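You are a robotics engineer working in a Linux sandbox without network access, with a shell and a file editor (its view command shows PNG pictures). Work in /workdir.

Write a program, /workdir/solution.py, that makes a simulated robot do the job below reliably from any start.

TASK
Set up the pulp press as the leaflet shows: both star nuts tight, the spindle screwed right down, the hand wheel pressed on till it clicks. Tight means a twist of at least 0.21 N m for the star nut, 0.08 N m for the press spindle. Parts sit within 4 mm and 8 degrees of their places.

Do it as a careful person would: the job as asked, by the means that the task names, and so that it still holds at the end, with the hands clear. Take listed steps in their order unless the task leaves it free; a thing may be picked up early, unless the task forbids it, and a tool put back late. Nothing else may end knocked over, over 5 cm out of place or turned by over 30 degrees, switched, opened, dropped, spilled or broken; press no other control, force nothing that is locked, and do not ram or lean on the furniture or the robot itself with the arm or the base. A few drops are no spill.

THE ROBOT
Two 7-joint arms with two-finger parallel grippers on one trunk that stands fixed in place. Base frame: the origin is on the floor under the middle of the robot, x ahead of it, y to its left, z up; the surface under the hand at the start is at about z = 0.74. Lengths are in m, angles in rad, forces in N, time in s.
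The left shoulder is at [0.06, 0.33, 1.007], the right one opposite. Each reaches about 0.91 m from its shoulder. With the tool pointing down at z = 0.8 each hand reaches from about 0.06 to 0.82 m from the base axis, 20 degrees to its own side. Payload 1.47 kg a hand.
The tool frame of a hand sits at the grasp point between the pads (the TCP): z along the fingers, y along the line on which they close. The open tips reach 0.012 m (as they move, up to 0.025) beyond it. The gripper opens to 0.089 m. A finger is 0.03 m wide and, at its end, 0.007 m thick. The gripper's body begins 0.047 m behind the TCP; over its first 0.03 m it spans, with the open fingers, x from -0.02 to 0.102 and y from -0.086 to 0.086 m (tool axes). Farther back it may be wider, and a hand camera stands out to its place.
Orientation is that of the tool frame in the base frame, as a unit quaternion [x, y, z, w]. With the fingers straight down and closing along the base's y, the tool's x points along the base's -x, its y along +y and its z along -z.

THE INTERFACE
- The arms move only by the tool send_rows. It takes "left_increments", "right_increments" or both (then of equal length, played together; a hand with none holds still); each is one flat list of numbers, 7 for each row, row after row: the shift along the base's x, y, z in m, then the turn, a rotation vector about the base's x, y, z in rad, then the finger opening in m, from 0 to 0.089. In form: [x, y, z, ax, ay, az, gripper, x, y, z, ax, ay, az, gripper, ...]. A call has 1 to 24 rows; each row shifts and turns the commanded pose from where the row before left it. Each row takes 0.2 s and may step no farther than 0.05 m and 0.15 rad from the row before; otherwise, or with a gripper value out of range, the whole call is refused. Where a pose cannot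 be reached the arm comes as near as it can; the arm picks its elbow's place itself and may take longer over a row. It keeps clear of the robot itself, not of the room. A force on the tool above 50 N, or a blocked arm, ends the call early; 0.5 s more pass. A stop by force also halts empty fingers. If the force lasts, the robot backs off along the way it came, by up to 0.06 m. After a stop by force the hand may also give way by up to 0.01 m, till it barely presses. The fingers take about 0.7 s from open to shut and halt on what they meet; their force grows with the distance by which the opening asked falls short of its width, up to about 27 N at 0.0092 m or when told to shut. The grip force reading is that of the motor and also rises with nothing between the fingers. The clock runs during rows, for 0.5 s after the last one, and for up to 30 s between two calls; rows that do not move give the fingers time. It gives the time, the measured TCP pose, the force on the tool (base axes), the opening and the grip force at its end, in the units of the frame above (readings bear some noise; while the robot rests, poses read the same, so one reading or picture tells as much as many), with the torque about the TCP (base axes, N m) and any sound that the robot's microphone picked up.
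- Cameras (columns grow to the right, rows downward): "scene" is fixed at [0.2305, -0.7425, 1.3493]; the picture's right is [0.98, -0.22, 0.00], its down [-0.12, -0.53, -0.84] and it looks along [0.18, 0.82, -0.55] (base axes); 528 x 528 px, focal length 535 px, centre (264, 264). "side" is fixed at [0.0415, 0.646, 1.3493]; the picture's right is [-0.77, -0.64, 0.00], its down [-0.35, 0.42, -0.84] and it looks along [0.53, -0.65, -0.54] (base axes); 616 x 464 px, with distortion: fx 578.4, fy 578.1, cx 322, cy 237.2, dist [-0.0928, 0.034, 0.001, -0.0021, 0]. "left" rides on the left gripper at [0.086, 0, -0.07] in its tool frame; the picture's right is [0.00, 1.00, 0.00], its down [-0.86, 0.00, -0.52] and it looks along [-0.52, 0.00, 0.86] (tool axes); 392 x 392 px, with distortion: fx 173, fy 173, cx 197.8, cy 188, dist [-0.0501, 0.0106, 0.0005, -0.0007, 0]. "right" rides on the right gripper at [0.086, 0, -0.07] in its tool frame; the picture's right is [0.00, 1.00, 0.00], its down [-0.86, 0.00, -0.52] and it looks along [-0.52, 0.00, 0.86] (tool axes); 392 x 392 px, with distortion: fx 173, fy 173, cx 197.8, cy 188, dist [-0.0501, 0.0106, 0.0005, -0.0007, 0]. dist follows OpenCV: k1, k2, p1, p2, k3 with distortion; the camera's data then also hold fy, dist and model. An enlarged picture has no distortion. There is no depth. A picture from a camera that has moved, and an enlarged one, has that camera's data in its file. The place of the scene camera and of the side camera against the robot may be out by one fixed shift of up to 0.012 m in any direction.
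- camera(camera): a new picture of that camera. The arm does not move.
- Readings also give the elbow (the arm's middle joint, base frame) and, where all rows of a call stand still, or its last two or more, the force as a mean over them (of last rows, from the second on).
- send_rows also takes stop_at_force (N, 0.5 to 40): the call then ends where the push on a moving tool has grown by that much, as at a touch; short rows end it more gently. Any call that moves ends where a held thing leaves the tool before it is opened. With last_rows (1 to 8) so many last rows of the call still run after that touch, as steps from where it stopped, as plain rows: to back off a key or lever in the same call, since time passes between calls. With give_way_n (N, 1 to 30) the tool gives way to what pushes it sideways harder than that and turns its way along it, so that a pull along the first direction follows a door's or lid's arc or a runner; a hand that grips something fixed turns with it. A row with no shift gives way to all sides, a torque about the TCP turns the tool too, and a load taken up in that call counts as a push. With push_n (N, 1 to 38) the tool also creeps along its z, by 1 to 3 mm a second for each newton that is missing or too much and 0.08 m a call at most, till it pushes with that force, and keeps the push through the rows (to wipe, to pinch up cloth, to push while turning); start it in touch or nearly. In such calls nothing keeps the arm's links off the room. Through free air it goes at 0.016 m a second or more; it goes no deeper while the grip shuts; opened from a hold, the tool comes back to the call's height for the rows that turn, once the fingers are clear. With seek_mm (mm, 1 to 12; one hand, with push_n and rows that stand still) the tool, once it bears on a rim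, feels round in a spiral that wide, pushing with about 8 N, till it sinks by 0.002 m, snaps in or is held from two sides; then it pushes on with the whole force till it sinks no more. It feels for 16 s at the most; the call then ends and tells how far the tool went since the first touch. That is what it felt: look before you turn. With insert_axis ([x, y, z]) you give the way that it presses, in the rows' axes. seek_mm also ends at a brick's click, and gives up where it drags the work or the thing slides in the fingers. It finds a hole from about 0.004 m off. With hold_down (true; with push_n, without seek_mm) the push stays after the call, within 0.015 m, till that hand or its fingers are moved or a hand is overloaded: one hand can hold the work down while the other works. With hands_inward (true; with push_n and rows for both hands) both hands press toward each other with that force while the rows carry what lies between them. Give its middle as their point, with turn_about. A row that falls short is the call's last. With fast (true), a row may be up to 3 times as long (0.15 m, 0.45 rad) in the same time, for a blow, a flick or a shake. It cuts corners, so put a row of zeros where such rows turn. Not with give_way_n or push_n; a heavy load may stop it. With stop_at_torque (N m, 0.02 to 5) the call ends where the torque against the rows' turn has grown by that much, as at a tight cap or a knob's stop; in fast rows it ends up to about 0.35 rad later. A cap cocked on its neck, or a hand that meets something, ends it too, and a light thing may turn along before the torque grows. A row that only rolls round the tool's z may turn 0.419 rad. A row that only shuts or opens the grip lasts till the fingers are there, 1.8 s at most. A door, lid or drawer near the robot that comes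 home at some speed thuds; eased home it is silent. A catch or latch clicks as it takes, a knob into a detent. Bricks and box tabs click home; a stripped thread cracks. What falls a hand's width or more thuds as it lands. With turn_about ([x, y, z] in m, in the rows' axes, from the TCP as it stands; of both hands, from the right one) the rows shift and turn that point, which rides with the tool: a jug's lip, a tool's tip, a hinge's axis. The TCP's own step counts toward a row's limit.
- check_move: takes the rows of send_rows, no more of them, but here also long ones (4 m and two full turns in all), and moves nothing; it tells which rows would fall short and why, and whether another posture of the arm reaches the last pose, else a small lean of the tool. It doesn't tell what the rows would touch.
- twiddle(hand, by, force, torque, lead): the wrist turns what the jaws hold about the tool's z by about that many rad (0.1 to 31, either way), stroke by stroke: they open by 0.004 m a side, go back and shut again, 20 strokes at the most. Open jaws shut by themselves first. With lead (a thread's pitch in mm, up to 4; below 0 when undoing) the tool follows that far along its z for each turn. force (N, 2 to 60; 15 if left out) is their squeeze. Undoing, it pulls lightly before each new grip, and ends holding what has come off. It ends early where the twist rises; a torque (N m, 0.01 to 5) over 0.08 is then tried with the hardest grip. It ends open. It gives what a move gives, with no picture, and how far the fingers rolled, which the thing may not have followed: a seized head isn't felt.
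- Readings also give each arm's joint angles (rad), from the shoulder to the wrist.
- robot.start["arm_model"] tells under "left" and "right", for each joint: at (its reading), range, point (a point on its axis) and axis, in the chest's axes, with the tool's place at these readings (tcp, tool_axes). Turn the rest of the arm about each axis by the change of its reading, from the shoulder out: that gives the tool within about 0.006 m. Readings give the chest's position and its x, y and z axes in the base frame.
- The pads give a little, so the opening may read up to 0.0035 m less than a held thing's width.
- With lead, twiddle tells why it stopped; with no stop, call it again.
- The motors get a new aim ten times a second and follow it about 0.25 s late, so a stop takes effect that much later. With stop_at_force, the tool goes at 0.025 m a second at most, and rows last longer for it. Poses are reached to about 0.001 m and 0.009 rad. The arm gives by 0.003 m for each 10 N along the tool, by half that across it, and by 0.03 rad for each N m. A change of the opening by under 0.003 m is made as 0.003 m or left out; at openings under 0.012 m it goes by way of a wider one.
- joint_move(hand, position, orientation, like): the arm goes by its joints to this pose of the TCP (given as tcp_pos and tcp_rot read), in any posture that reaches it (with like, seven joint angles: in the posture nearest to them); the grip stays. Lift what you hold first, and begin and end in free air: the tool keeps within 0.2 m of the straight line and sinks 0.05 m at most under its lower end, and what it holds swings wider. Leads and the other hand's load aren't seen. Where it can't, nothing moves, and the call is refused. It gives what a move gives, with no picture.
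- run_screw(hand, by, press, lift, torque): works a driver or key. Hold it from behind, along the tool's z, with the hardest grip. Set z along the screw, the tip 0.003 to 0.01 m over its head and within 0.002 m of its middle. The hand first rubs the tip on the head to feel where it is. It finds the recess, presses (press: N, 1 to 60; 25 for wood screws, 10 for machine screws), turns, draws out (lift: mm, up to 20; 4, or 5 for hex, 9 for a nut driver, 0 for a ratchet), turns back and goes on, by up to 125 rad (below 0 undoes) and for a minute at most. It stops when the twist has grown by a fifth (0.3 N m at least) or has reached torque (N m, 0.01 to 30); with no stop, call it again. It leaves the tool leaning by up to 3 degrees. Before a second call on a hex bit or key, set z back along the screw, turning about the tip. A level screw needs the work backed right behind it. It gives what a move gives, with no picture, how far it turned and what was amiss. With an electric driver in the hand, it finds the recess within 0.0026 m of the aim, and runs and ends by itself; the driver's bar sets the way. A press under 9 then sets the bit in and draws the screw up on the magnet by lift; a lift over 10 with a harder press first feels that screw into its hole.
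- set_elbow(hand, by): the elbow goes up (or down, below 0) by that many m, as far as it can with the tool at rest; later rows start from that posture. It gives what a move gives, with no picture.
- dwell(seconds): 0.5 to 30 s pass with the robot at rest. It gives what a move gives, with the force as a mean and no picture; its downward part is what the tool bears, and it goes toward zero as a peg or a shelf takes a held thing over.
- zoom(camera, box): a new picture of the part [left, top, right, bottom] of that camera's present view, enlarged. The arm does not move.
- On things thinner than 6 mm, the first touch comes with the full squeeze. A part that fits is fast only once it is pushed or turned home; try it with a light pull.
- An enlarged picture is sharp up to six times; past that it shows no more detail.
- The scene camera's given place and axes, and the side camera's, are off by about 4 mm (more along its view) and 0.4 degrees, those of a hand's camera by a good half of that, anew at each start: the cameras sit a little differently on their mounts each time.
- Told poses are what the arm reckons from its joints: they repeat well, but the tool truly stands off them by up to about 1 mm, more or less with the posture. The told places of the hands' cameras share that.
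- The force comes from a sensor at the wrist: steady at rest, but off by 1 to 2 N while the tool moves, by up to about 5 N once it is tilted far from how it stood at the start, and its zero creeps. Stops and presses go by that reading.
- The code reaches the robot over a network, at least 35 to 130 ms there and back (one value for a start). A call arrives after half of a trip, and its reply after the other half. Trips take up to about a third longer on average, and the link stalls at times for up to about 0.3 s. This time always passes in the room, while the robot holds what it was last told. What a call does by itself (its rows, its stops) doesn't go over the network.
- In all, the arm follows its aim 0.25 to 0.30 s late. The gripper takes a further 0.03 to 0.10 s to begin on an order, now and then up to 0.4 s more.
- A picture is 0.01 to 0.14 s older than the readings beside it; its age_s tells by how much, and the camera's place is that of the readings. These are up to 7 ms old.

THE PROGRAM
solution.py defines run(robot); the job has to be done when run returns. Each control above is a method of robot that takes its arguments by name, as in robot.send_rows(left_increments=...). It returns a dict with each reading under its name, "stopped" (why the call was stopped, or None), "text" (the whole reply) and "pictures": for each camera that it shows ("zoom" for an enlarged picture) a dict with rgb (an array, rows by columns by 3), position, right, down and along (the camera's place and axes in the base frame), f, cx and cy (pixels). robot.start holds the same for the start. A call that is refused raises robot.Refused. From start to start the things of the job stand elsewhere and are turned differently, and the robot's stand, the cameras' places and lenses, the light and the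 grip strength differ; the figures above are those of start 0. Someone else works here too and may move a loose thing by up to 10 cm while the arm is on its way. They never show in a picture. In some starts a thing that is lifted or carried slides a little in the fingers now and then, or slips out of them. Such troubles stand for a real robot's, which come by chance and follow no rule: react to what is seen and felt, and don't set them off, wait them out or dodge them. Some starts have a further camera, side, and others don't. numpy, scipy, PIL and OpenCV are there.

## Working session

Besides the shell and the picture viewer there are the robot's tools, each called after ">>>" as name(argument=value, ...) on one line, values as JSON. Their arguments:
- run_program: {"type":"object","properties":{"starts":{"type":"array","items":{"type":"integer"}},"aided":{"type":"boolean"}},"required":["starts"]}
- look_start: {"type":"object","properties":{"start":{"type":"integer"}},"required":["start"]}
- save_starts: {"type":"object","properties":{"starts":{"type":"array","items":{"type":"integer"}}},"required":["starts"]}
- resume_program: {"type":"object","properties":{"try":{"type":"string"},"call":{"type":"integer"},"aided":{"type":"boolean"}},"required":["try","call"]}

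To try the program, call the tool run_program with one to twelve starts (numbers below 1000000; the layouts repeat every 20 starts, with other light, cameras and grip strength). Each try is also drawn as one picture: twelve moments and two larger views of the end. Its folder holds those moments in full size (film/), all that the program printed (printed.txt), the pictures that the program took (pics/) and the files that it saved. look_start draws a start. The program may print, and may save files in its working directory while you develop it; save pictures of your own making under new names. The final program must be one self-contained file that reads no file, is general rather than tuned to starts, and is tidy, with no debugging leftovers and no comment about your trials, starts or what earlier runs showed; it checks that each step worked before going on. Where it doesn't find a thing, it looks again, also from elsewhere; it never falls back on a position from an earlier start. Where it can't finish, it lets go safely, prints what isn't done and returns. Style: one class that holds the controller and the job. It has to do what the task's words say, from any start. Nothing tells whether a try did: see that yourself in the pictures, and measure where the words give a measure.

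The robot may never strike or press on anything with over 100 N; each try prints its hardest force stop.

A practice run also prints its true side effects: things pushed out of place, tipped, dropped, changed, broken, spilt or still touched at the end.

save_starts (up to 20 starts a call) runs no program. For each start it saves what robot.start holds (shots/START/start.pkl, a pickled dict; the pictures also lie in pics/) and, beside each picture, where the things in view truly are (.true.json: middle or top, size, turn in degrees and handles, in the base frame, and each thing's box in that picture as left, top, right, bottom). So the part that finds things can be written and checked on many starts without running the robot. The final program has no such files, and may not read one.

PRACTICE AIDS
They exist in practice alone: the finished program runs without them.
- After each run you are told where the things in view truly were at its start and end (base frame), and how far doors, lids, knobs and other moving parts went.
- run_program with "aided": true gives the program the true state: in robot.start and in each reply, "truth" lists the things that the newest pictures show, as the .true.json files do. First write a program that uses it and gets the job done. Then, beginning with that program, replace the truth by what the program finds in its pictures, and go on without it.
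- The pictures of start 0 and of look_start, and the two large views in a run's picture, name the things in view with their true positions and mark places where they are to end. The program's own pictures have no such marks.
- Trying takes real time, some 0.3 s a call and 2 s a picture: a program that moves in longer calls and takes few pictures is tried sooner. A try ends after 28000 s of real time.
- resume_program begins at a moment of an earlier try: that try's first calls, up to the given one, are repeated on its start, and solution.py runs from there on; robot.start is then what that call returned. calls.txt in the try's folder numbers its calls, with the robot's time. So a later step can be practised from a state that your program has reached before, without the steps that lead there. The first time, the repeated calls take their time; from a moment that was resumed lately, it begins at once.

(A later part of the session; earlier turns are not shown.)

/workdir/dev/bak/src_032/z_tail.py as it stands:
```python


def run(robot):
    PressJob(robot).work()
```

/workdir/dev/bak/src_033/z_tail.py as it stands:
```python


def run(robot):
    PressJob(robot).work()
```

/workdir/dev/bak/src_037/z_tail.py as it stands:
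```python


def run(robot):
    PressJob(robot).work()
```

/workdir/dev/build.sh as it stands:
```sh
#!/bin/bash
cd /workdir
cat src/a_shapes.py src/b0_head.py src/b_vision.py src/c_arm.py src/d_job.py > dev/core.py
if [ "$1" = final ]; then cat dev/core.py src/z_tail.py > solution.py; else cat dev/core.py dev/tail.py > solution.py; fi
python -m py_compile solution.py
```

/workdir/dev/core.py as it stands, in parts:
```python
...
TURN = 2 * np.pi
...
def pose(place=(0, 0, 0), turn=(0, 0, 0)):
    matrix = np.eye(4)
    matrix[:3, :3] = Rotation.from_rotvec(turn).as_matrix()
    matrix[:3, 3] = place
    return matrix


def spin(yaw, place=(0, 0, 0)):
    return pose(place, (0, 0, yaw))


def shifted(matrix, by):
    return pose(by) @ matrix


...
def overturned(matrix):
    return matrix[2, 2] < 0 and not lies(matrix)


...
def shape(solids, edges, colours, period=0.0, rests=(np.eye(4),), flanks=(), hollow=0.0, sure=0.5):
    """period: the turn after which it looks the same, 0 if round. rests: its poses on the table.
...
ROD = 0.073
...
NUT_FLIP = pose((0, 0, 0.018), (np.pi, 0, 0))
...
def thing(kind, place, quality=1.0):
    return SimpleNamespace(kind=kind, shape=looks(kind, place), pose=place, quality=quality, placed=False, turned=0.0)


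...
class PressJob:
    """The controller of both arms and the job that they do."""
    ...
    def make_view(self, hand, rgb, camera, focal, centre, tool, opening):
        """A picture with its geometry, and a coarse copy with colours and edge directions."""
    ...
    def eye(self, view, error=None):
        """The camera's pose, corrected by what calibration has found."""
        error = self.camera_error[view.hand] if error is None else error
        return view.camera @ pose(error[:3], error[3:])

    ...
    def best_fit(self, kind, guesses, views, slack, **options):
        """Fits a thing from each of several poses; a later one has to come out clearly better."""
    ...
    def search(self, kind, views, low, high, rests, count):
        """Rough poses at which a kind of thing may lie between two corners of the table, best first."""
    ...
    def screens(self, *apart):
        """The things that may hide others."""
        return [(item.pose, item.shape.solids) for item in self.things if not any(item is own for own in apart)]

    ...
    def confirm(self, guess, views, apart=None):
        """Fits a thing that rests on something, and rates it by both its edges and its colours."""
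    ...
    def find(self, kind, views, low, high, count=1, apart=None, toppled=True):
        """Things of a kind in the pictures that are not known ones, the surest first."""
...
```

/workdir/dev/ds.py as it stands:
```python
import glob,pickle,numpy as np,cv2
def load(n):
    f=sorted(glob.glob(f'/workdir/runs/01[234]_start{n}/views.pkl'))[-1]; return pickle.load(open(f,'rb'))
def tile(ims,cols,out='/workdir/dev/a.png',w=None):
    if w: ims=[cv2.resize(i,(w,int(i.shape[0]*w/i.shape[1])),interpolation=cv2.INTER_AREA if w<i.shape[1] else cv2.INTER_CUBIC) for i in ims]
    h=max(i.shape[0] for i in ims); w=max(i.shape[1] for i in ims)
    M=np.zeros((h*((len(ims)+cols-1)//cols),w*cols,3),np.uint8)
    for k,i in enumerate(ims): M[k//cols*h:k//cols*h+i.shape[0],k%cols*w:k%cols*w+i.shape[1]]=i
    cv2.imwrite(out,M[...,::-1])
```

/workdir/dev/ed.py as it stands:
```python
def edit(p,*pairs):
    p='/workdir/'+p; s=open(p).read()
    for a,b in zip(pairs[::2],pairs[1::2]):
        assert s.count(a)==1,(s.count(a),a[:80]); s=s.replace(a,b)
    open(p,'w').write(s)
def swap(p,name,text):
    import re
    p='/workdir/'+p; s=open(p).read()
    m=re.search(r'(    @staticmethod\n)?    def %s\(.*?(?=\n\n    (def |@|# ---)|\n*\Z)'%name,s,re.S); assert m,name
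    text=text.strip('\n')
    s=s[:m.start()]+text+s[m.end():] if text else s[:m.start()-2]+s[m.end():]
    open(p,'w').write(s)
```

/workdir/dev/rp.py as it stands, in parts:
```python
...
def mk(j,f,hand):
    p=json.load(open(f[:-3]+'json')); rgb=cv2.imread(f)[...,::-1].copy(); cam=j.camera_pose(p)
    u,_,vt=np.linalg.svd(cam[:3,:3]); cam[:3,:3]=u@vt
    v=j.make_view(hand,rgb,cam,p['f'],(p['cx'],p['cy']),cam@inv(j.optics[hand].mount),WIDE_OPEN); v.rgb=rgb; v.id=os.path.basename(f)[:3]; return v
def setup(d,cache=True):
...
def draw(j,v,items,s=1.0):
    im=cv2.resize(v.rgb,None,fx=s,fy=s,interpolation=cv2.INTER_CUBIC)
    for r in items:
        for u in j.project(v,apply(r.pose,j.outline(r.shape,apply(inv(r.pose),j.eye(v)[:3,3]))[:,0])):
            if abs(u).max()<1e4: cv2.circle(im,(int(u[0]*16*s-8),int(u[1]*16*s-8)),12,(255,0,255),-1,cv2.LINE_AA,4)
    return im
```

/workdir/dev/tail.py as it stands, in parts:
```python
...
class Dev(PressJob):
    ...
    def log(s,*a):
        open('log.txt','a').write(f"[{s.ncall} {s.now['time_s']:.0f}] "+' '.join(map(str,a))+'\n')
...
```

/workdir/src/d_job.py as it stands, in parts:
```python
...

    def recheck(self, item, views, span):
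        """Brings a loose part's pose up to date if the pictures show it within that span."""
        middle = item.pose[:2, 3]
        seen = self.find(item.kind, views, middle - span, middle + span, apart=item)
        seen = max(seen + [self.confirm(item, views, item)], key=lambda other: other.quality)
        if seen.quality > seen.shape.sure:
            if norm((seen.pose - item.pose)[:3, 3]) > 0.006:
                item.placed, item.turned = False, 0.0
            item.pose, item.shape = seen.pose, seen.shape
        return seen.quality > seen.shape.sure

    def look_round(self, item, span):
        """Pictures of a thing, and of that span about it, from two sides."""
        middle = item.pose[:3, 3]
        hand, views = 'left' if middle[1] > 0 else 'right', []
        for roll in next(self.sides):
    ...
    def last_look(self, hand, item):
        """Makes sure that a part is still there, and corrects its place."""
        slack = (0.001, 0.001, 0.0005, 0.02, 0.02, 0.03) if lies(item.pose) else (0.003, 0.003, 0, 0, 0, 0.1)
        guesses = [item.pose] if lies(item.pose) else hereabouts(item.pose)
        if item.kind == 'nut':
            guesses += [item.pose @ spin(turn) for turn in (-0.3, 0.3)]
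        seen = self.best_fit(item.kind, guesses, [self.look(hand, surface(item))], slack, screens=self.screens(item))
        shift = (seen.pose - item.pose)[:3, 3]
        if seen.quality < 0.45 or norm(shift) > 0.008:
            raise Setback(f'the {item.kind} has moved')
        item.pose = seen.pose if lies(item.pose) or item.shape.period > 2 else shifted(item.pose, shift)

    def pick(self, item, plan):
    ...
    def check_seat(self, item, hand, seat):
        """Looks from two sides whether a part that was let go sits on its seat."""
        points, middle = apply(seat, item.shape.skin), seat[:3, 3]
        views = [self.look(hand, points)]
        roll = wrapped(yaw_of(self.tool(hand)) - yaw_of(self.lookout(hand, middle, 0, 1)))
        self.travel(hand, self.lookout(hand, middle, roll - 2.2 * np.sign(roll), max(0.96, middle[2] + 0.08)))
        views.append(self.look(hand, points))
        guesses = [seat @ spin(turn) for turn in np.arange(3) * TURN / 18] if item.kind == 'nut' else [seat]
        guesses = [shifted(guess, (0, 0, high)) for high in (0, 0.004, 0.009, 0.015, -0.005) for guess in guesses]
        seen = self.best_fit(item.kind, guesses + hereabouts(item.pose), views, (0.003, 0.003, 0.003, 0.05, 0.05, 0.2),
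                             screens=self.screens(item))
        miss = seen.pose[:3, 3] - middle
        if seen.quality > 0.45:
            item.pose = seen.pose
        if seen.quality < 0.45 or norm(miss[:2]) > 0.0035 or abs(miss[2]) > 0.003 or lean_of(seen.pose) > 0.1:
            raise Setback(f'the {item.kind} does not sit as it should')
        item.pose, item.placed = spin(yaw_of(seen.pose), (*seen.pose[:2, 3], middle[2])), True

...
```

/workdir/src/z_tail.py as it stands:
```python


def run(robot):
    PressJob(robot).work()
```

```bash
cd /workdir; for d in runs/039_*; do echo $d; grep -E "RESULT|SETBACK|HARNESS|STANDUP|no harness|END" $d/log.txt | cut -c1-170; done
```

```text
runs/039_start130
[111 184] no harness plan
[111 184] HARNESS DONE overturned False
[139 224] STANDUP False
[170 274] RESULT up 1.0 off [-1.9  0.   0. ] tilt 0
[179 292] SETBACK the right hand does not hold the part
[237 380] no harness plan
[237 380] HARNESS DONE overturned False
[247 394] STANDUP False
[277 441] RESULT up 1.0 off [-1.6 -1.   0. ] tilt 0
[279 445] END real 436
runs/039_start132
[88 138] SETBACK the left hand does not hold the part
[117 180] no harness plan
[117 180] HARNESS DONE overturned False
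[145 219] RESULT up 1.0 off [ 0.4 -1.3  0. ] tilt 0
[209 324] HARNESS DONE overturned True
[220 342] RESULT up 1.0 off [-0.6 -4.1 -3. ] tilt 166
[222 346] END real 345
```

```bash
cd /workdir; tail -32 runs/039_start132/log.txt | cut -c1-200; ls runs/039_start132 | tail -30; cat dev/r9.py
```

```text
[78 94] stock [('stand', 0.51, [0.438, -0.006, 0.74]), ('basket', 0.63, [0.354, 0.221, 0.74]), ('wheel', 0.65, [0.232, -0.253, 0.74]), ('pan', 0.73, [0.553, 0.197, 0.74]), ('plate', 0.69, [0.249, 0.16
[78 94] PICK nut left w 0.031 tilt 34 52 cost 7.5 [ 0.3418 -0.2643  0.74  ] -> [ 0.58   -0.009   0.7547]
[84 132] last nut q 0.95 [ 0.341  -0.2625  0.74  ] d [-0.8  1.9  0. ] rot [ 0.   0.  -0.8] off [0.  1.5 0. ] tilt 0
[88 138]   width 0.0253
[88 138] SETBACK the left hand does not hold the part
[99 154] look nut q 0.02 [ 0.341  -0.2633  0.74  ] d [ 0.  -0.9  0. ] rot [0.  0.  0.1] off [-84.   36.7   0. ] tilt 0
[108 165] look nut q 0.75 [ 0.4252 -0.3018  0.74  ] d [-0.3 -0.9  0. ] rot [0.  0.  0.6] off [ 0.2 -1.8  0. ] tilt 0
[117 180] look nut q 0.90 [ 0.4256 -0.3014  0.74  ] d [-0.7 -0.5  0. ] rot [0.  0.  1.3] off [ 0.6 -1.4  0. ] tilt 0
[117 180] no harness plan
[117 180] HARNESS DONE overturned False
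[127 193] look nut q 0.42 [ 0.4217 -0.312   0.7551] d [-0.9 -0.5  0.3] rot [-0.   4.5  6.2] off [  5.7 -11.7   5.3] tilt 0
[136 204] look nut q 0.91 [ 0.4255 -0.3016  0.74  ] d [ 0.4 -0.8  0. ] rot [ 0.  0. -1.] off [ 0.5 -1.6  0. ] tilt 0
[145 219] look nut q 0.91 [ 0.4254 -0.3013  0.74  ] d [0. 0. 0.] rot [0. 0. 0.] off [ 0.4 -1.3  0. ] tilt 0
[145 219] RESULT up 1.0 off [ 0.4 -1.3  0. ] tilt 0
[145 219] PICK nut left w 0.031 tilt 34 52 cost 6.6 [ 0.3128 -0.1612  0.74  ] -> [ 0.58   -0.009   0.7546]
[151 231] last nut q 0.93 [ 0.3121 -0.1594  0.74  ] d [-0.7  1.8  0. ] rot [0.  0.  0.9] off [0.1 0.6 0. ] tilt 0
[156 239]   width 0.0307
[163 253]     send_rows {'stop_at_force': 7} ["stopped in row 14 (left hand): 
[164 255]     send_rows {'stop_at_force': 7} ["stopped in row 3 (left hand): 
[164 255] lower True [] miss [0.1 0.7 2. ] F [1.0, 0.6, 1.2]
[177 272] look nut q 0.67 [ 0.5804 -0.008   0.7555] d [-2.3  0.8  0.7] rot [ 0.9 -0.3 -0.6] off [ 0.4 -1.   0.6] tilt 90
[177 272] PICK nut right w 0.031 tilt 47 28 cost 4.6 [ 0.5804 -0.008   0.7555] -> [0.5782 0.0031 0.7615]
[182 278] last nut q 0.63 [ 0.5804 -0.0085  0.7556] d [-0.  -0.6  0.1] rot [-0.7 -0.  -0.1] off [ 0.4 -1.5  0.6] tilt 90
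[187 286]   width 0.032
[195 304]     send_rows {'stop_at_force': 7} ["stopped in row 14 (right hand): 
[196 305]     send_rows {'stop_at_force': 7} ["stopped in row 3 (right hand): 
[196 305] lower True [] miss [-0.  -0.6  2.5] F [0.3, 0.4, 0.9]
[209 324] look nut q 0.85 [0.5779 0.0018 0.758 ] d [ 0.2 -0.2  0. ] rot [ 0.  0. -1.] off [-2.1  2.8 -3. ] tilt 166
[209 324] HARNESS DONE overturned True
[220 342] look nut q 0.52 [ 0.5794 -0.0051  0.74  ] d [-0.   1.2  0. ] rot [ 0.   0.  -0.3] off [-0.6 -4.1 -3. ] tilt 166
[220 342] RESULT up 1.0 off [-0.6 -4.1 -3. ] tilt 166
[222 346] END real 345
calls.txt
f0084_last_nut.jpg
f0094_look_nut.jpg
f0099_look_nut.jpg
f0104_look_nut.jpg
f0108_look_nut.jpg
f0112_look_nut.jpg
f0117_look_nut.jpg
f0122_look_nut.jpg
f0127_look_nut.jpg
f0132_look_nut.jpg
f0136_look_nut.jpg
f0140_look_nut.jpg
f0145_look_nut.jpg
f0151_last_nut.jpg
f0172_look_nut.jpg
f0177_look_nut.jpg
f0182_last_nut.jpg
f0204_look_nut.jpg
f0209_look_nut.jpg
f0215_look_nut.jpg
f0220_look_nut.jpg
film
film.png
log.txt
pics
printed.txt
solution.py
state78.pkl
views.pkl
from rp import *
from ds import tile
d=sys.argv[1]; a,b=map(int,sys.argv[2:4]); ims=[]
for f in files(d):
    n=int(os.path.basename(f).split('_')[0])
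    if a<=n<=b:
        im=cv2.resize(cv2.imread(f)[...,::-1],(200,200),interpolation=cv2.INTER_AREA); cv2.putText(im,str(n),(3,14),0,.5,(255,255,0),2); ims.append(im)
tile(ims[:28],7); print(len(ims))
```

```bash
cd /workdir/runs/039_start132; python -c "
import cv2,numpy as np
fs=['f0204_look_nut.jpg','f0209_look_nut.jpg','f0215_look_nut.jpg','f0220_look_nut.jpg']
ims=[cv2.resize(cv2.imread(f),(400,400)) for f in fs]
cv2.imwrite('/workdir/dev/a.png',np.hstack(ims))"; cat /workdir/dev/rp.py
```

```text
# offline replay of a run's saved zoom pictures (works for final builds too)
import sys,glob,json,pickle,re,os,cv2,numpy as np
sys.path.insert(0,'/workdir/dev')
from core import *
from lay import truth
np.set_printoptions(precision=3,suppress=True,linewidth=200)
NAME={'press stand':'stand','catch cup':'cup','spouted pan':'pan','pulp basket':'basket','pressing plate':'plate','press column':'column','press beam':'beam','star nut':'nut','press spindle':'spindle','hand wheel':'wheel','peg board':'peg board'}
START=pickle.load(open('/workdir/shots/0/start.pkl','rb'))
class R: start=START
def files(d): return sorted(glob.glob(f'/workdir/runs/{d}/pics/*_zoom.png'),key=lambda f:int(os.path.basename(f).split('_')[0]))
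def mk(j,f,hand):
    p=json.load(open(f[:-3]+'json')); rgb=cv2.imread(f)[...,::-1].copy(); cam=j.camera_pose(p)
    u,_,vt=np.linalg.svd(cam[:3,:3]); cam[:3,:3]=u@vt
    v=j.make_view(hand,rgb,cam,p['f'],(p['cx'],p['cy']),cam@inv(j.optics[hand].mount),WIDE_OPEN); v.rgb=rgb; v.id=os.path.basename(f)[:3]; return v
def setup(d,cache=True):
    j=PressJob(R); F=files(d)
    vs=[mk(j,f,h) for f,h in zip(F,['right']*8+['left']*12+['right']*4)]
    j.learn_table_colour('right',vs[:8]); j.learn_table_colour('left',vs[8:16])
    c=f'/workdir/runs/{d}/cal.pkl'
    if cache and os.path.exists(c):
        p,j.camera_error=pickle.load(open(c,'rb')); j.things=[thing('stand',p)]
    else:
        j.things=j.find('stand',vs[:16],*WORK_AREA)
        for hand,q in (('left',vs[16:20]),('right',vs[20:24])):
            q=list(q); j.travel=lambda *a:None; j.look=lambda *a:q.pop(0); j.calibrate(hand,j.things[0])
        pickle.dump((j.things[0].pose,j.camera_error),open(c,'wb'))
    return j,vs,F
def draw(j,v,items,s=1.0):
    im=cv2.resize(v.rgb,None,fx=s,fy=s,interpolation=cv2.INTER_CUBIC)
    for r in items:
        for u in j.project(v,apply(r.pose,j.outline(r.shape,apply(inv(r.pose),j.eye(v)[:3,3]))[:,0])):
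            if abs(u).max()<1e4: cv2.circle(im,(int(u[0]*16*s-8),int(u[1]*16*s-8)),12,(255,0,255),-1,cv2.LINE_AA,4)
    return im
```

View /workdir/dev/a.png

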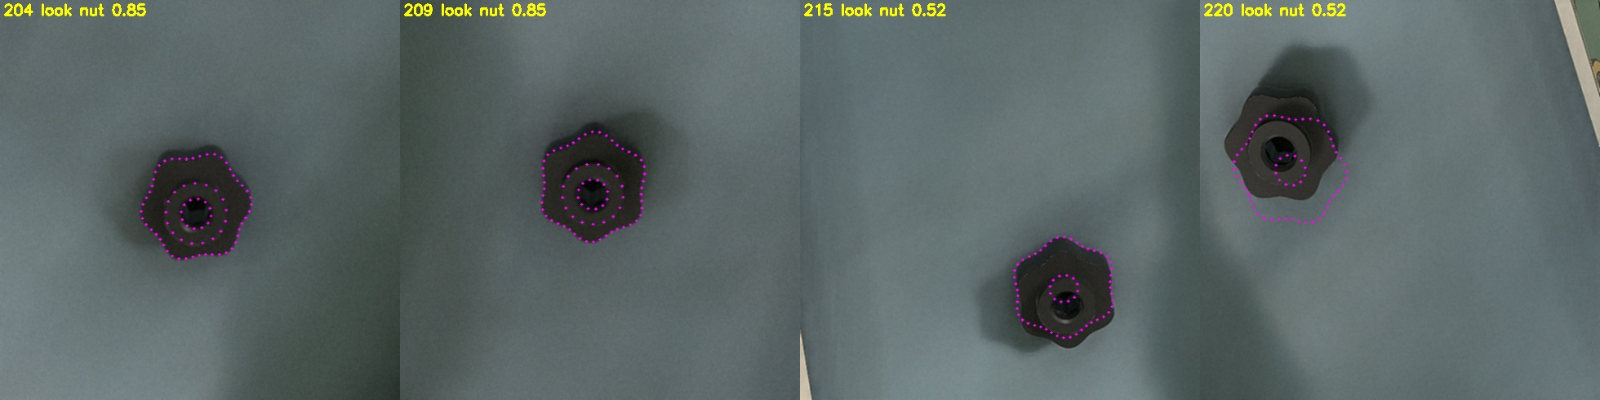

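```bash
cd /workdir/dev; cat ed.py; cat ds.py | head -40; cat ../runs/037_start126/printed.txt | head -30; grep -n "zoom" ../runs/037_start126/calls.txt | tail -60 | cut -c1-60 | tr '\n' ';' | cut -c1-2500
```

```text
def edit(p,*pairs):
    p='/workdir/'+p; s=open(p).read()
    for a,b in zip(pairs[::2],pairs[1::2]):
        assert s.count(a)==1,(s.count(a),a[:80]); s=s.replace(a,b)
    open(p,'w').write(s)
def swap(p,name,text):
    import re
    p='/workdir/'+p; s=open(p).read()
    m=re.search(r'(    @staticmethod\n)?    def %s\(.*?(?=\n\n    (def |@|# ---)|\n*\Z)'%name,s,re.S); assert m,name
    text=text.strip('\n')
    s=s[:m.start()]+text+s[m.end():] if text else s[:m.start()-2]+s[m.end():]
    open(p,'w').write(s)
import glob,pickle,numpy as np,cv2
def load(n):
    f=sorted(glob.glob(f'/workdir/runs/01[234]_start{n}/views.pkl'))[-1]; return pickle.load(open(f,'rb'))
def tile(ims,cols,out='/workdir/dev/a.png',w=None):
    if w: ims=[cv2.resize(i,(w,int(i.shape[0]*w/i.shape[1])),interpolation=cv2.INTER_AREA if w<i.shape[1] else cv2.INTER_CUBIC) for i in ims]
    h=max(i.shape[0] for i in ims); w=max(i.shape[1] for i in ims)
    M=np.zeros((h*((len(ims)+cols-1)//cols),w*cols,3),np.uint8)
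    for k,i in enumerate(ims): M[k//cols*h:k//cols*h+i.shape[0],k%cols*w:k%cols*w+i.shape[1]]=i
    cv2.imwrite(out,M[...,::-1])
nut: the right hand did not get there (stopped in row 5 (right hand): the held thing left the tool; the commanded pose is now the measured one)
nut: the nut does not sit as it should
nut: the nut does not sit as it should
nut: the nut does not sit as it should
nut: the nut does not sit as it should
nut: the nut does not sit as it should
nut: the nut does not sit as it should
nut: the nut does not sit as it should
nut: the nut does not sit as it should
nut: the nut does not sit as it should
Not done: nut, nut, spindle, wheel
378:378 606.0 s zoom;379:379 606.3 s zoom;385:385 612.9 s zoom;390:390 619.1 s zoom;395:395 626.7 s zoom;400:400 633.5 s zoom;405:405 640.9 s zoom;415:415 652.5 s zoom;416:416 652.7 s zoom;422:422 659.3 s zoom;427:427 667.5 s zoom;432:432 676.9 s zoom;437:437 683.7 s zoom;442:442 689.3 s zoom;452:452 701.1 s zoom;453:453 701.3 s zoom;459:459 707.9 s zoom;464:464 714.6 s zoom;469:469 723.2 s zoom;474:474 730.0 s zoom;479:479 736.1 s zoom;489:489 748.1 s zoom;490:490 748.2 s zoom;497:497 756.3 s zoom;502:502 763.1 s zoom;507:507 770.9 s zoom;512:512 777.7 s zoom;517:517 784.6 s zoom;527:527 796.6 s zoom;528:528 796.9 s zoom;534:534 803.5 s zoom;539:539 810.8 s zoom;544:544 820.2 s zoom;549:549 826.9 s zoom;554:554 832.8 s zoom;564:564 845.2 s zoom;565:565 845.4 s zoom;571:571 852.0 s zoom;576:576 858.4 s zoom;581:581 866.6 s zoom;586:586 873.5 s zoom;591:591 880.0 s zoom;601:601 891.7 s zoom;602:602 891.9 s zoom;608:608 898.5 s zoom;613:613 905.2 s zoom;618:618 912.9 s zoom;623:623 919.8 s zoom;628:628 926.9 s zoom;638:638 940.8 s zoom;639:639 941.0 s zoom;645:645 947.8 s zoom;650:650 955.1 s zoom;655:655 965.6 s zoom;660:660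 972.3 s zoom;665:665 978.1 s zoom;675:675 990.2 s zoom;676:676 990.4 s zoom;682:682 998.0 s zoom;687:687 1004.7 s zoom;
```

```bash
cd /workdir/dev; cat > e17.py <<'EOF'
from ed import *
swap('src/d_job.py','recheck','''
    def recheck(self, item, views, span):
        """Brings a loose part's pose up to date if the pictures show it within that span."""
        middle = item.pose[:2, 3]
        found = self.find(item.kind, views, middle - span, middle + span, apart=item)
        if found and norm(found[0].pose[:2, 3] - middle) > 0.01:
            middle = found[0].pose[:2, 3]
            found += self.find(item.kind, views, middle - 0.02, middle + 0.02, apart=item)
        seen = max(found + [self.confirm(item, views, item)], key=lambda other: other.quality)
        if seen.quality > seen.shape.sure:
            if norm((seen.pose - item.pose)[:3, 3]) > 0.006:
                item.placed, item.turned = False, 0.0
            item.pose, item.shape = seen.pose, seen.shape
        return seen.quality > seen.shape.sure
''')
edit('src/d_job.py','''        guesses = [seat @ spin(turn) for turn in np.arange(3) * TURN / 18] if item.kind == 'nut' else [seat]
''','''        guesses = [seat]
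        if item.kind == 'nut':
            guesses = [seat @ spin(turn) @ face for face in (np.eye(4), NUT_FLIP) for turn in np.arange(3) * TURN / 18]
''','''            item.pose = seen.pose
        if seen.quality < 0.45 or norm(miss[:2])''','''            item.pose, item.shape = seen.pose, seen.shape
        if seen.quality < 0.45 or norm(miss[:2])''')
EOF
python e17.py; ./build.sh; cat > r12.py <<'EOF'
from rp import *
from ds import tile
import time
def views(d):
    out={}
    with open(f'/workdir/runs/{d}/views.pkl','rb') as f:
        while 1:
            try: v=pickle.load(f)
            except EOFError: return out
            out[v['id']]=v
def mkv(j,v):
    a=list(v['args']); a[1]=cv2.imdecode(a[1],1); r=j.make_view(*a); r.rgb=a[1]; return r
V=views('039_start132'); j=PressJob(R); v=V[220]; j.camera_error[v['args'][0]]=v['err']; j.table_colour=v['table']
j.things=[thing(k,p) for k,p,_ in v['things']]
it=min([t for t in j.things if t.kind=='nut'],key=lambda t:norm(t.pose[:2,3]-(.59,-.02))); print(it.pose[:3,3])
print(j.recheck(it,[mkv(j,V[215]),mkv(j,V[220])],.02),it.pose[:3,3],overturned(it.pose))
# overturned nut on the rod
j,vs,F=setup('037_start126'); G={int(os.path.basename(f).split('_')[0]):f for f in F}
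st=j.things[0]; ims=[]
for a,b in ((385,390),(422,427),(459,464),(497,502),(534,539),(571,576)):
  ww=[mk(j,G[n],'right') for n in (a,b)]
  for x in (ROD,-ROD):
    seat=st.pose@pose((x,0,.159)); t=time.time()
    g=[seat@spin(turn)@face for face in (np.eye(4),NUT_FLIP) for turn in np.arange(3)*TURN/18]
    g=[shifted(q,(0,0,h)) for h in (0,.004,.009,.015,-.005) for q in g]
    s=j.best_fit('nut',g,ww,(.003,.003,.003,.05,.05,.2))
    if s.quality>.2: print(a,x,round(s.quality,2),overturned(s.pose),((s.pose-seat)[:3,3]*1e3).round(1),round(time.time()-t,1)); ims+=[cv2.resize(draw(j,w,[s]),(260,260)) for w in ww]
tile(ims[:12],6)
EOF
python r12.py
```

```text
[ 0.598 -0.028  0.74 ]
True [0.579 0.001 0.758] TrueTraceback (most recent call last):
  File "/workdir/dev/r12.py", line 21, in <module>
    ww=[mk(j,G[n],'right') for n in (a,b)]
             ~^^^
KeyError: 385
```

View /workdir/dev/a.png

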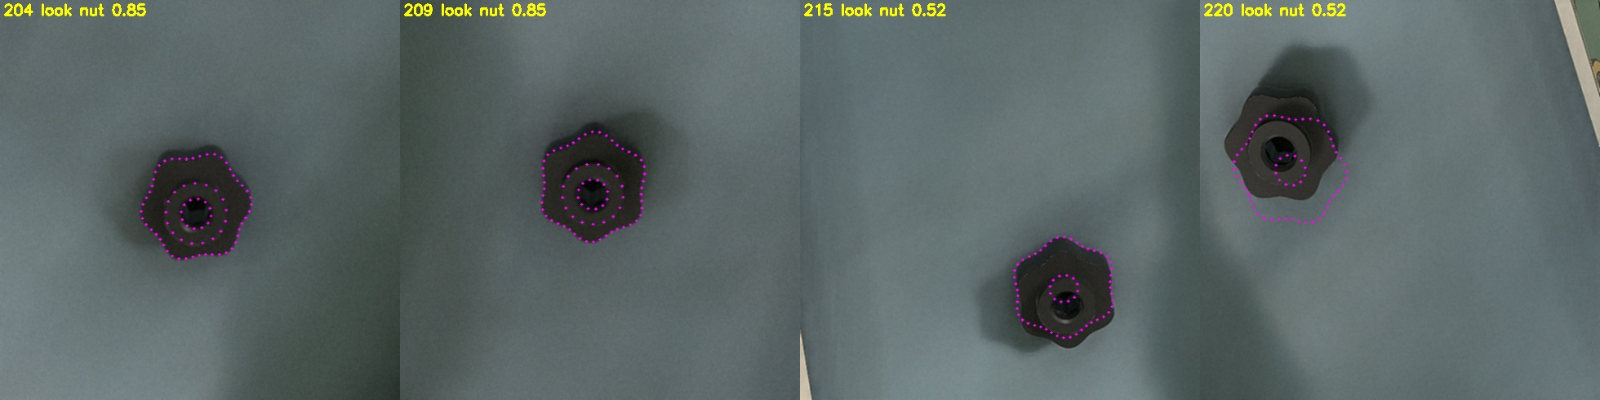

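```bash
cd /workdir/dev; python - <<'EOF'
s=open('r12.py').read()
s=s.replace("G={int(os.path.basename(f).split('_')[0]):f for f in F}","Z=[int(l.split()[0]) for l in open('/workdir/runs/037_start126/calls.txt') if l.rstrip().endswith('zoom') or ' zoom' in l]; print(len(Z),len(F)); G=dict(zip(Z,F))")
open('r12.py','w').write(s)
EOF
python r12.py
```

```text
[ 0.598 -0.028  0.74 ]
True [0.579 0.001 0.758] True
130 130
385 0.073 0.81 True [-0.2 -0.1 11.7] 0.6
422 0.073 0.85 True [-0.4  0.2 11.6] 0.6
459 0.073 0.83 True [-0.7  0.5 11.7] 0.6
497 0.073 0.85 True [-0.6  0.4 11.8] 0.6
534 0.073 0.83 True [-1.   0.3 11.7] 0.6
571 0.073 0.83 True [-1.4 -0.1 11.8] 0.6
```

View /workdir/dev/a.png

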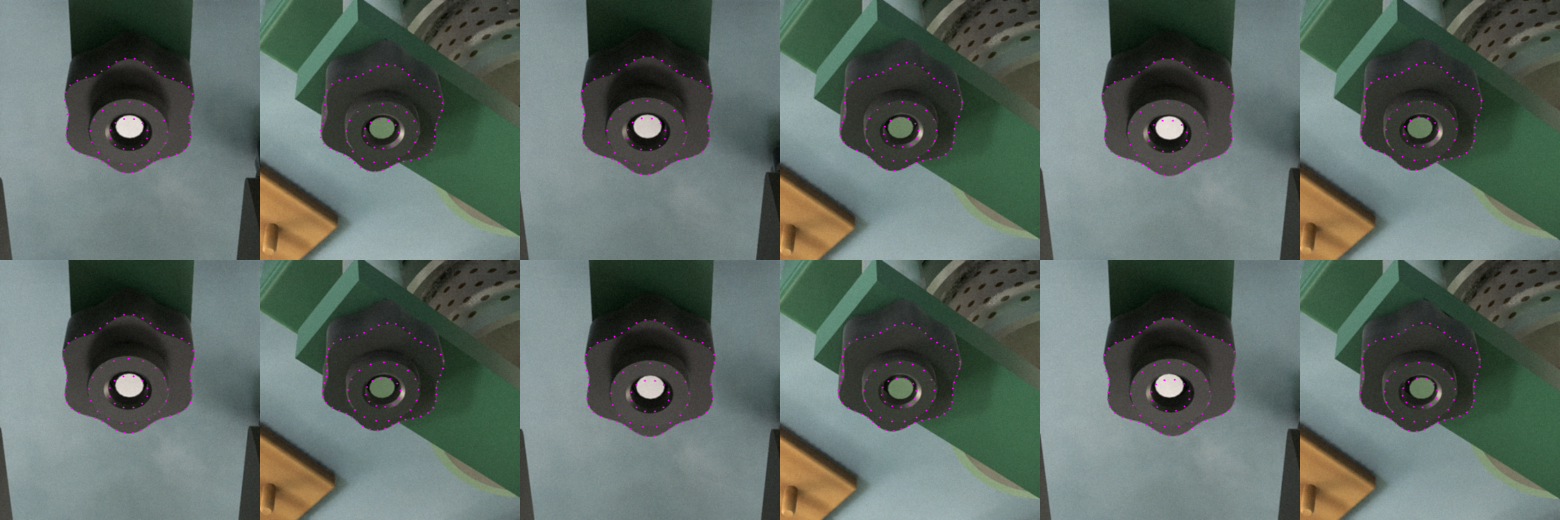

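```bash
cd /workdir/dev; cat > r13.py <<'EOF'
exec(open('r12.py').read().split("V=views(")[0])
res=[]
for lg in sorted(glob.glob('/workdir/runs/0[23]*_start*/log.txt')):
    d=lg.split('/')[-2]
    L=[l for l in open(lg) if re.search(r'\] check nut q',l)]
    if not L or not os.path.exists(f'/workdir/runs/{d}/views.pkl'): continue
    try: V=views(d)
    except Exception as e: continue
    ids=sorted(V)
    for l in L:
        n=int(l[1:].split()[0]); k=ids.index(n); v=V[n]
        j=PressJob(R); j.camera_error[v['args'][0]]=v['err']; j.table_colour=v['table']
        j.things=[thing(k_,p) for k_,p,_ in v['things']]; st=j.things[0]
        p=np.array(re.search(r'q \S+ \[(.*?)\]',l)[1].split(),float)
        seat=min([st.pose@pose((x,0,.159)) for x in (ROD,-ROD)],key=lambda s:norm(s[:3,3]-p))
        it=min([t for t in j.things if t.kind=='nut'],key=lambda t:norm(t.pose[:3,3]-p))
        ww=[mkv(j,V[ids[k-1]]),mkv(j,v)]; q=[]
        for face in (np.eye(4),NUT_FLIP):
            g=[seat@spin(turn)@face for turn in np.arange(3)*TURN/18]
            g=[shifted(x,(0,0,h)) for h in (0,.004,.009,.015,-.005) for x in g]
            q.append(j.best_fit('nut',g,ww,(.003,.003,.003,.05,.05,.2),screens=j.screens(it)).quality)
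        res.append(q)
        if q[1]>q[0]-.1: print(d,n,np.round(q,2))
res=np.array(res); print(len(res),res.mean(0),res[:,0].min(),res[:,1].max(),(res[:,0]-res[:,1]).min())
EOF
python r13.py
```

```text
88 [0.971 0.702] 0.87654984 0.8050394 0.14543325
```

```bash
cd /workdir; dev/build.sh final; awk 'length>120' solution.py; grep -nE "open\(|pickle|truth|import" solution.py; python -m pyflakes solution.py 2>/dev/null; cp -r src dev/bak/src_040; cp solution.py dev/bak/final_040.py; md5sum solution.py; wc -l solution.py; df -h /workdir | tail -1
```

```text
6:import re
7:from collections import namedtuple
8:from itertools import cycle
9:from types import SimpleNamespace
11:import cv2
12:import numpy as np
13:from numpy.linalg import inv, norm
14:from scipy.spatial import cKDTree
15:from scipy.spatial.transform import Rotation
33b968d1c82a42fad130e2cc9aeb8696  solution.py
1602 solution.py
/dev/vda        252G  6.2G   75G   8% /
```

>>> run_program(starts=[146,154,157,159,150,143,148])

```text
start 146: the program ran to its end; ended at 760 s after 596 calls; force stops 0; side effects: none; picture: runs/040_start146/film.png
truly, at the start (base frame, m): press stand middle [0.686, 0.025, 0.824], turned -160.0 degrees; catch cup middle [0.465, 0.265, 0.76], turned -98.0 degrees; spouted pan middle [0.744, 0.235, 0.752], turned 61.0 degrees; pulp basket middle [0.574, 0.25, 0.77], turned -106.0 degrees; pressing plate middle [0.507, 0.082, 0.755], turned -88.0 degrees; press column middle [0.742, -0.164, 0.793], turned -76.0 degrees; press column middle [0.684, -0.178, 0.793], turned -76.0 degrees; press beam middle [0.422, -0.023, 0.749], turned -97.0 degrees; star nut middle [0.532, -0.145, 0.749], turned 112.0 degrees; star nut middle [0.471, -0.203, 0.749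], turned 156.0 degrees; press spindle middle [0.61, -0.212, 0.762], turned 64.0 degrees; hand wheel middle [0.55, -0.225, 0.748], turned 90.0 degrees; kale shot bottle middle [0.53, -0.345, 0.78], turned -95.0 degrees; ginger shot bottle middle [0.61, -0.345, 0.78], turned -85.0 degrees; carrot shot bottle middle [0.53, -0.42, 0.78], turned -100.0 degrees; pear shot bottle middle [0.61, -0.42, 0.78], turned -90.0 degrees
truly, at the end (base frame, m): press stand middle [0.686, 0.025, 0.824], turned -160.0 degrees; catch cup middle [0.668, 0.079, 0.765], turned 146.0 degrees; spouted pan middle [0.744, 0.235, 0.752], turned 61.0 degrees; pulp basket middle [0.574, 0.25, 0.77], turned -106.0 degrees; pressing plate middle [0.507, 0.082, 0.755], turned -88.0 degrees; press column middle [0.742, -0.164, 0.793], turned -76.0 degrees; press column middle [0.684, -0.178, 0.793], turned -76.0 degrees; press beam middle [0.422, -0.023, 0.749], turned -97.0 degrees; star nut middle [0.532, -0.145, 0.749], turned 112.0 degrees; star nut middle [0.471, -0.203, 0.749], turned 156.0 degrees; press spindle middle [0.61, -0.212, 0.762], turned 64.0 degrees; hand wheel middle [0.55, -0.225, 0.748], turned 90.0 degrees; carrot shot bottle middle [0.53, -0.42, 0.78], turned -100.0 degrees; kale shot bottle middle [0.53, -0.345, 0.78], turned -95.0 degrees
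cup: the left hand does not hold the part
pan: the pan is not to be seen
pan: the pan is not to be seen
pan: the pan is not to be seen
pan: the pan is not to be seen
pan: the pan is not to be seen
pan: the pan is not to be seen
pan: the pan is not to be seen
pan: the pan is not to be seen
pan: the pan is not to be seen
pan: the pan is not to be seen
Not done: pan, basket, plate, column, column, beam, nut, nut, spindle, wheel

start 154: the program ran to its end; ended at 581 s after 450 calls; force stops 0; side effects: none; picture: runs/040_start154/film.png
truly, at the start (base frame, m): press stand middle [0.495, 0.104, 0.824], turned -176.0 degrees; catch cup middle [0.278, 0.353, 0.76], turned -92.0 degrees; spouted pan middle [0.574, 0.319, 0.752], turned 104.0 degrees; pulp basket middle [0.427, 0.281, 0.77], turned -111.0 degrees; pressing plate middle [0.3, 0.256, 0.755], turned -89.0 degrees; press column middle [0.616, -0.11, 0.793], turned -110.0 degrees; press column middle [0.56, -0.09, 0.793], turned -110.0 degrees; press beam middle [0.299, 0.096, 0.749], turned -98.0 degrees; star nut middle [0.378, -0.055, 0.749], turned 92.0 degrees; star nut middle [0.277, -0.115, 0.749], turned -26.0 degrees; press spindle middle [0.431, -0.121, 0.752], turned 28.0 degrees; hand wheel middle [0.402, -0.158, 0.748], turned -59.0 degrees; kale shot bottle middle [0.38, -0.245, 0.78], turned -95.0 degrees; ginger shot bottle middle [0.46, -0.245, 0.78], turned -85.0 degrees; carrot shot bottle middle [0.38, -0.32, 0.78], turned -100.0 degrees; beet shot bottle middle [0.54, -0.245, 0.78], turned -75.0 degrees
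truly, at the end (base frame, m): press stand middle [0.495, 0.104, 0.824], turned -176.0 degrees; catch cup middle [0.278, 0.353, 0.76], turned -92.0 degrees; spouted pan middle [0.574, 0.319, 0.752], turned 104.0 degrees; pulp basket middle [0.427, 0.281, 0.77], turned -111.0 degrees; pressing plate middle [0.3, 0.256, 0.755], turned -89.0 degrees; press column middle [0.616, -0.11, 0.793], turned -110.0 degrees; press column middle [0.56, -0.09, 0.793], turned -110.0 degrees; press beam middle [0.299, 0.096, 0.749], turned -98.0 degrees; star nut middle [0.378, -0.055, 0.749], turned 92.0 degrees; star nut middle [0.277, -0.115, 0.749], turned -26.0 degrees; press spindle middle [0.431, -0.121, 0.752], turned 28.0 degrees; hand wheel middle [0.402, -0.158, 0.748], turned -59.0 degrees; carrot shot bottle middle [0.38, -0.32, 0.78], turned -100.0 degrees; shot rack middle [0.47, -0.48, 0.757], turned -90.0 degrees; kale shot bottle middle [0.38, -0.245, 0.78], turned -95.0 degrees; pear shot bottle middle [0.46, -0.32, 0.78], turned -90.0 degrees
cup: the cup has moved
cup: the cup is not where it seemed to be
cup: the cup is not to be seen
cup: the cup is not where it seemed to be
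cup: the cup is not where it seemed to be
cup: the cup is not to be seen
cup: the cup is not where it seemed to be
cup: the cup is not where it seemed to be
cup: the cup is not to be seen
cup: the cup is not where it seemed to be
Not done: cup, pan, basket, plate, column, column, beam, nut, nut, spindle, wheel

start 157: the program ran to its end; ended at 1001 s after 645 calls; force stops 0; side effects: none; picture: runs/040_start157/film.png
truly, at the start (base frame, m): press stand middle [0.447, 0.139, 0.824], turned 21.0 degrees; catch cup middle [0.261, 0.372, 0.76], turned -87.0 degrees; spouted pan middle [0.541, 0.371, 0.752], turned 115.0 degrees; pulp basket middle [0.362, 0.322, 0.77], turned 19.0 degrees; pressing plate middle [0.246, 0.273, 0.755], turned -102.0 degrees; press column middle [0.541, -0.029, 0.793], turned -63.0 degrees; press column middle [0.487, -0.056, 0.793], turned -63.0 degrees; press beam middle [0.247, 0.094, 0.749], turned 106.0 degrees; star nut middle [0.327, -0.08, 0.749], turned 166.0 degrees; star nut middle [0.229, -0.098, 0.749], turned 74.0 degrees; press spindle middle [0.458, -0.092, 0.762], turned 172.0 degrees; hand wheel middle [0.345, -0.164, 0.748], turned 92.0 degrees; peg board middle [0.487, -0.056, 0.76], turned -63.0 degrees; ginger shot bottle middle [0.41, -0.245, 0.78], turned -85.0 degrees; beet shot bottle middle [0.49, -0.245, 0.78], turned -75.0 degrees; kale shot bottle middle [0.33, -0.245, 0.78], turned -95.0 degrees
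truly, at the end (base frame, m): press stand middle [0.447, 0.139, 0.824], turned 21.0 degrees; catch cup middle [0.468, 0.087, 0.765], turned 8.0 degrees; spouted pan middle [0.441, 0.152, 0.802], turned 19.0 degrees; pulp basket middle [0.437, 0.166, 0.824], turned 26.0 degrees; pressing plate middle [0.438, 0.167, 0.849], turned -36.0 degrees; press column middle [0.505, 0.192, 0.833], turned 124.0 degrees; press column middle [0.369, 0.14, 0.833], turned 94.0 degrees; press beam middle [0.436, 0.166, 0.885], turned -160.0 degrees; star nut middle [0.505, 0.192, 0.901], turned -149.0 degrees; star nut middle [0.368, 0.14, 0.901], turned 56.0 degrees; press spindle middle [0.436, 0.166, 0.898], turned -111.0 degrees; hand wheel middle [0.436, 0.166, 0.927], turned 37.0 degrees; carrot shot bottle middle [0.33, -0.32, 0.78], turned -100.0 degrees; shot rack middle [0.42, -0.48, 0.757], turned -90.0 degrees; pear shot bottle middle [0.41, -0.32, 0.78], turned -90.0 degrees; kale shot bottle middle [0.33, -0.245, 0.78], turned -95.0 degrees
The press is set up.

start 159: the program ran to its end; ended at 1037 s after 683 calls; force stops 0; side effects: none; picture: runs/040_start159/film.png
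truly, at the start (base frame, m): press stand middle [0.382, 0.113, 0.824], turned -95.0 degrees; catch cup middle [0.229, 0.371, 0.76], turned -105.0 degrees; spouted pan middle [0.469, 0.29, 0.752], turned -100.0 degrees; pulp basket middle [0.334, 0.363, 0.77], turned -88.0 degrees; pressing plate middle [0.238, 0.268, 0.755], turned -96.0 degrees; press column middle [0.513, -0.074, 0.793], turned -105.0 degrees; press column middle [0.455, -0.058, 0.793], turned -105.0 degrees; press beam middle [0.24, 0.065, 0.749], turned -85.0 degrees; star nut middle [0.319, -0.017, 0.749], turned 87.0 degrees; star nut middle [0.254, -0.068, 0.749], turned -18.0 degrees; press spindle middle [0.369, -0.115, 0.752], turned 44.0 degrees; hand wheel middle [0.412, -0.163, 0.748], turned -95.0 degrees; peg board middle [0.455, -0.058, 0.76], turned -105.0 degrees; ginger shot bottle middle [0.41, -0.245, 0.78], turned -85.0 degrees; beet shot bottle middle [0.49, -0.245, 0.78], turned -75.0 degrees; kale shot bottle middle [0.33, -0.245, 0.78], turned -95.0 degrees
truly, at the end (base frame, m): press stand middle [0.382, 0.113, 0.824], turned -95.0 degrees; catch cup middle [0.326, 0.119, 0.765], turned 98.0 degrees; spouted pan middle [0.397, 0.112, 0.802], turned -96.0 degrees; pulp basket middle [0.412, 0.11, 0.824], turned 55.0 degrees; pressing plate middle [0.412, 0.11, 0.849], turned -28.0 degrees; press column middle [0.419, 0.183, 0.833], turned -171.0 degrees; press column middle [0.404, 0.038, 0.833], turned -6.0 degrees; press beam middle [0.412, 0.111, 0.885], turned -95.0 degrees; star nut middle [0.404, 0.038, 0.901], turned 125.0 degrees; star nut middle [0.418, 0.183, 0.901], turned 178.0 degrees; press spindle middle [0.412, 0.111, 0.898], turned -157.0 degrees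; hand wheel middle [0.412, 0.111, 0.927], turned 140.0 degrees; carrot shot bottle middle [0.33, -0.32, 0.78], turned -100.0 degrees; shot rack middle [0.42, -0.48, 0.757], turned -90.0 degrees; pear shot bottle middle [0.41, -0.32, 0.78], turned -90.0 degrees; kale shot bottle middle [0.33, -0.245, 0.78], turned -95.0 degrees
The press is set up.

start 150: the program ran to its end; ended at 1112 s after 668 calls; force stops 0; side effects: none; picture: runs/040_start150/film.png
truly, at the start (base frame, m): press stand middle [0.436, 0.043, 0.824], turned 8.0 degrees; catch cup middle [0.591, 0.115, 0.76], turned 89.0 degrees; spouted pan middle [0.472, 0.235, 0.752], turned -169.0 degrees; pulp basket middle [0.355, 0.22, 0.77], turned -90.0 degrees; pressing plate middle [0.245, 0.149, 0.755], turned 176.0 degrees; press column middle [0.525, -0.145, 0.793], turned -90.0 degrees; press column middle [0.465, -0.145, 0.793], turned -90.0 degrees; press beam middle [0.238, -0.024, 0.749], turned -77.0 degrees; star nut middle [0.329, -0.112, 0.749], turned -177.0 degrees; star nut middle [0.321, -0.194, 0.749], turned 162.0 degrees; press spindle middle [0.5, -0.077, 0.752], turned 59.0 degrees; hand wheel middle [0.463, -0.259, 0.748], turned 100.0 degrees; peg board middle [0.465, -0.145, 0.76], turned -90.0 degrees; ginger shot bottle middle [0.41, -0.345, 0.78], turned -85.0 degrees; beet shot bottle middle [0.49, -0.345, 0.78], turned -75.0 degrees; kale shot bottle middle [0.33, -0.345, 0.78], turned -95.0 degrees
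truly, at the end (base frame, m): press stand middle [0.436, 0.043, 0.824], turned 8.0 degrees; catch cup middle [0.443, -0.013, 0.765], turned -37.0 degrees; spouted pan middle [0.434, 0.057, 0.802], turned 5.0 degrees; pulp basket middle [0.433, 0.072, 0.824], turned 37.0 degrees; pressing plate middle [0.434, 0.072, 0.849], turned -102.0 degrees; press column middle [0.36, 0.062, 0.833], turned -36.0 degrees; press column middle [0.504, 0.082, 0.833], turned -54.0 degrees; press beam middle [0.432, 0.071, 0.885], turned 8.0 degrees; star nut middle [0.36, 0.062, 0.901], turned 16.0 degrees; star nut middle [0.504, 0.082, 0.901], turned 99.0 degrees; press spindle middle [0.432, 0.071, 0.898], turned -64.0 degrees; hand wheel middle [0.432, 0.071, 0.927], turned 78.0 degrees; carrot shot bottle middle [0.33, -0.42, 0.78], turned -100.0 degrees; kale shot bottle middle [0.33, -0.345, 0.78], turned -95.0 degrees; pear shot bottle middle [0.41, -0.42, 0.78], turned -90.0 degrees; ginger shot bottle middle [0.41, -0.345, 0.78], turned -85.0 degrees
The press is set up.

start 143: the program ran to its end; ended at 1169 s after 719 calls; force stops 0; side effects: none; picture: runs/040_start143/film.png
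truly, at the start (base frame, m): press stand middle [0.534, 0.04, 0.824], turned 21.0 degrees; catch cup middle [0.313, 0.241, 0.76], turned -88.0 degrees; spouted pan middle [0.589, 0.258, 0.752], turned 117.0 degrees; pulp basket middle [0.42, 0.252, 0.77], turned -128.0 degrees; pressing plate middle [0.302, 0.154, 0.755], turned -86.0 degrees; press column middle [0.542, -0.119, 0.793], turned -78.0 degrees; press column middle [0.484, -0.131, 0.793], turned -78.0 degrees; press beam middle [0.285, -0.001, 0.749], turned -97.0 degrees; star nut middle [0.349, 0.079, 0.749], turned -56.0 degrees; star nut middle [0.354, -0.104, 0.749], turned 113.0 degrees; press spindle middle [0.425, -0.144, 0.783], turned 102.0 degrees; hand wheel middle [0.432, -0.242, 0.748], turned 62.0 degrees; peg board middle [0.484, -0.131, 0.76], turned -78.0 degrees; kale shot bottle middle [0.38, -0.345, 0.78], turned -95.0 degrees; ginger shot bottle middle [0.46, -0.345, 0.78], turned -85.0 degrees; beet shot bottle middle [0.54, -0.345, 0.78], turned -75.0 degrees
truly, at the end (base frame, m): press stand middle [0.534, 0.04, 0.824], turned 21.0 degrees; catch cup middle [0.555, -0.014, 0.765], turned -128.0 degrees; spouted pan middle [0.528, 0.054, 0.802], turned 20.0 degrees; pulp basket middle [0.524, 0.068, 0.824], turned -102.0 degrees; pressing plate middle [0.524, 0.068, 0.849], turned -98.0 degrees; press column middle [0.455, 0.041, 0.833], turned -57.0 degrees; press column middle [0.592, 0.093, 0.833], turned 78.0 degrees; press beam middle [0.524, 0.068, 0.885], turned 20.0 degrees; star nut middle [0.455, 0.041, 0.901], turned 87.0 degrees; star nut middle [0.592, 0.093, 0.901], turned 177.0 degrees; press spindle middle [0.524, 0.068, 0.898], turned 6.0 degrees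; hand wheel middle [0.524, 0.068, 0.927], turned -68.0 degrees; carrot shot bottle middle [0.38, -0.42, 0.78], turned -100.0 degrees; kale shot bottle middle [0.38, -0.345, 0.78], turned -95.0 degrees; pear shot bottle middle [0.46, -0.42, 0.78], turned -90.0 degrees; ginger shot bottle middle [0.46, -0.345, 0.78], turned -85.0 degrees
basket: the basket does not sit in the fingers as it should
The press is set up.

start 148: the program ran to its end; ended at 1148 s after 713 calls; force stops 0; side effects: none; picture: runs/040_start148/film.png
truly, at the start (base frame, m): press stand middle [0.517, 0.023, 0.824], turned -101.0 degrees; catch cup middle [0.303, 0.252, 0.76], turned -141.0 degrees; spouted pan middle [0.579, 0.228, 0.752], turned 175.0 degrees; pulp basket middle [0.405, 0.237, 0.77], turned -89.0 degrees; pressing plate middle [0.285, 0.161, 0.755], turned 96.0 degrees; press column middle [0.605, -0.162, 0.793], turned -101.0 degrees; press column middle [0.546, -0.151, 0.793], turned -101.0 degrees; press beam middle [0.301, -0.032, 0.749], turned -104.0 degrees; star nut middle [0.406, -0.115, 0.749], turned 89.0 degrees; star nut middle [0.407, -0.289, 0.749], turned 101.0 degrees; press spindle middle [0.508, -0.108, 0.755], turned 67.0 degrees; hand wheel middle [0.36, -0.223, 0.748], turned -91.0 degrees; kale shot bottle middle [0.38, -0.345, 0.78], turned -95.0 degrees; ginger shot bottle middle [0.46, -0.345, 0.78], turned -85.0 degrees; carrot shot bottle middle [0.38, -0.42, 0.78], turned -100.0 degrees; beet shot bottle middle [0.54, -0.345, 0.78], turned -75.0 degrees
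truly, at the end (base frame, m): press stand middle [0.517, 0.023, 0.824], turned -101.0 degrees; catch cup middle [0.461, 0.034, 0.765], turned -138.0 degrees; spouted pan middle [0.531, 0.019, 0.802], turned -100.0 degrees; pulp basket middle [0.546, 0.017, 0.824], turned -70.0 degrees; pressing plate middle [0.545, 0.018, 0.849], turned 55.0 degrees; press column middle [0.532, -0.055, 0.833], turned -142.0 degrees; press column middle [0.561, 0.089, 0.833], turned -130.0 degrees; press beam middle [0.546, 0.017, 0.885], turned -101.0 degrees; star nut middle [0.531, -0.054, 0.901], turned 145.0 degrees; star nut middle [0.56, 0.089, 0.901], turned -114.0 degrees; press spindle middle [0.546, 0.017, 0.898], turned -100.0 degrees; hand wheel middle [0.546, 0.017, 0.927], turned 154.0 degrees; carrot shot bottle middle [0.38, -0.42, 0.78], turned -100.0 degrees; kale shot bottle middle [0.38, -0.345, 0.78], turned -95.0 degrees; pear shot bottle middle [0.46, -0.42, 0.78], turned -90.0 degrees; ginger shot bottle middle [0.46, -0.345, 0.78], turned -85.0 degrees
cup: the left hand does not hold the part
The press is set up.
```

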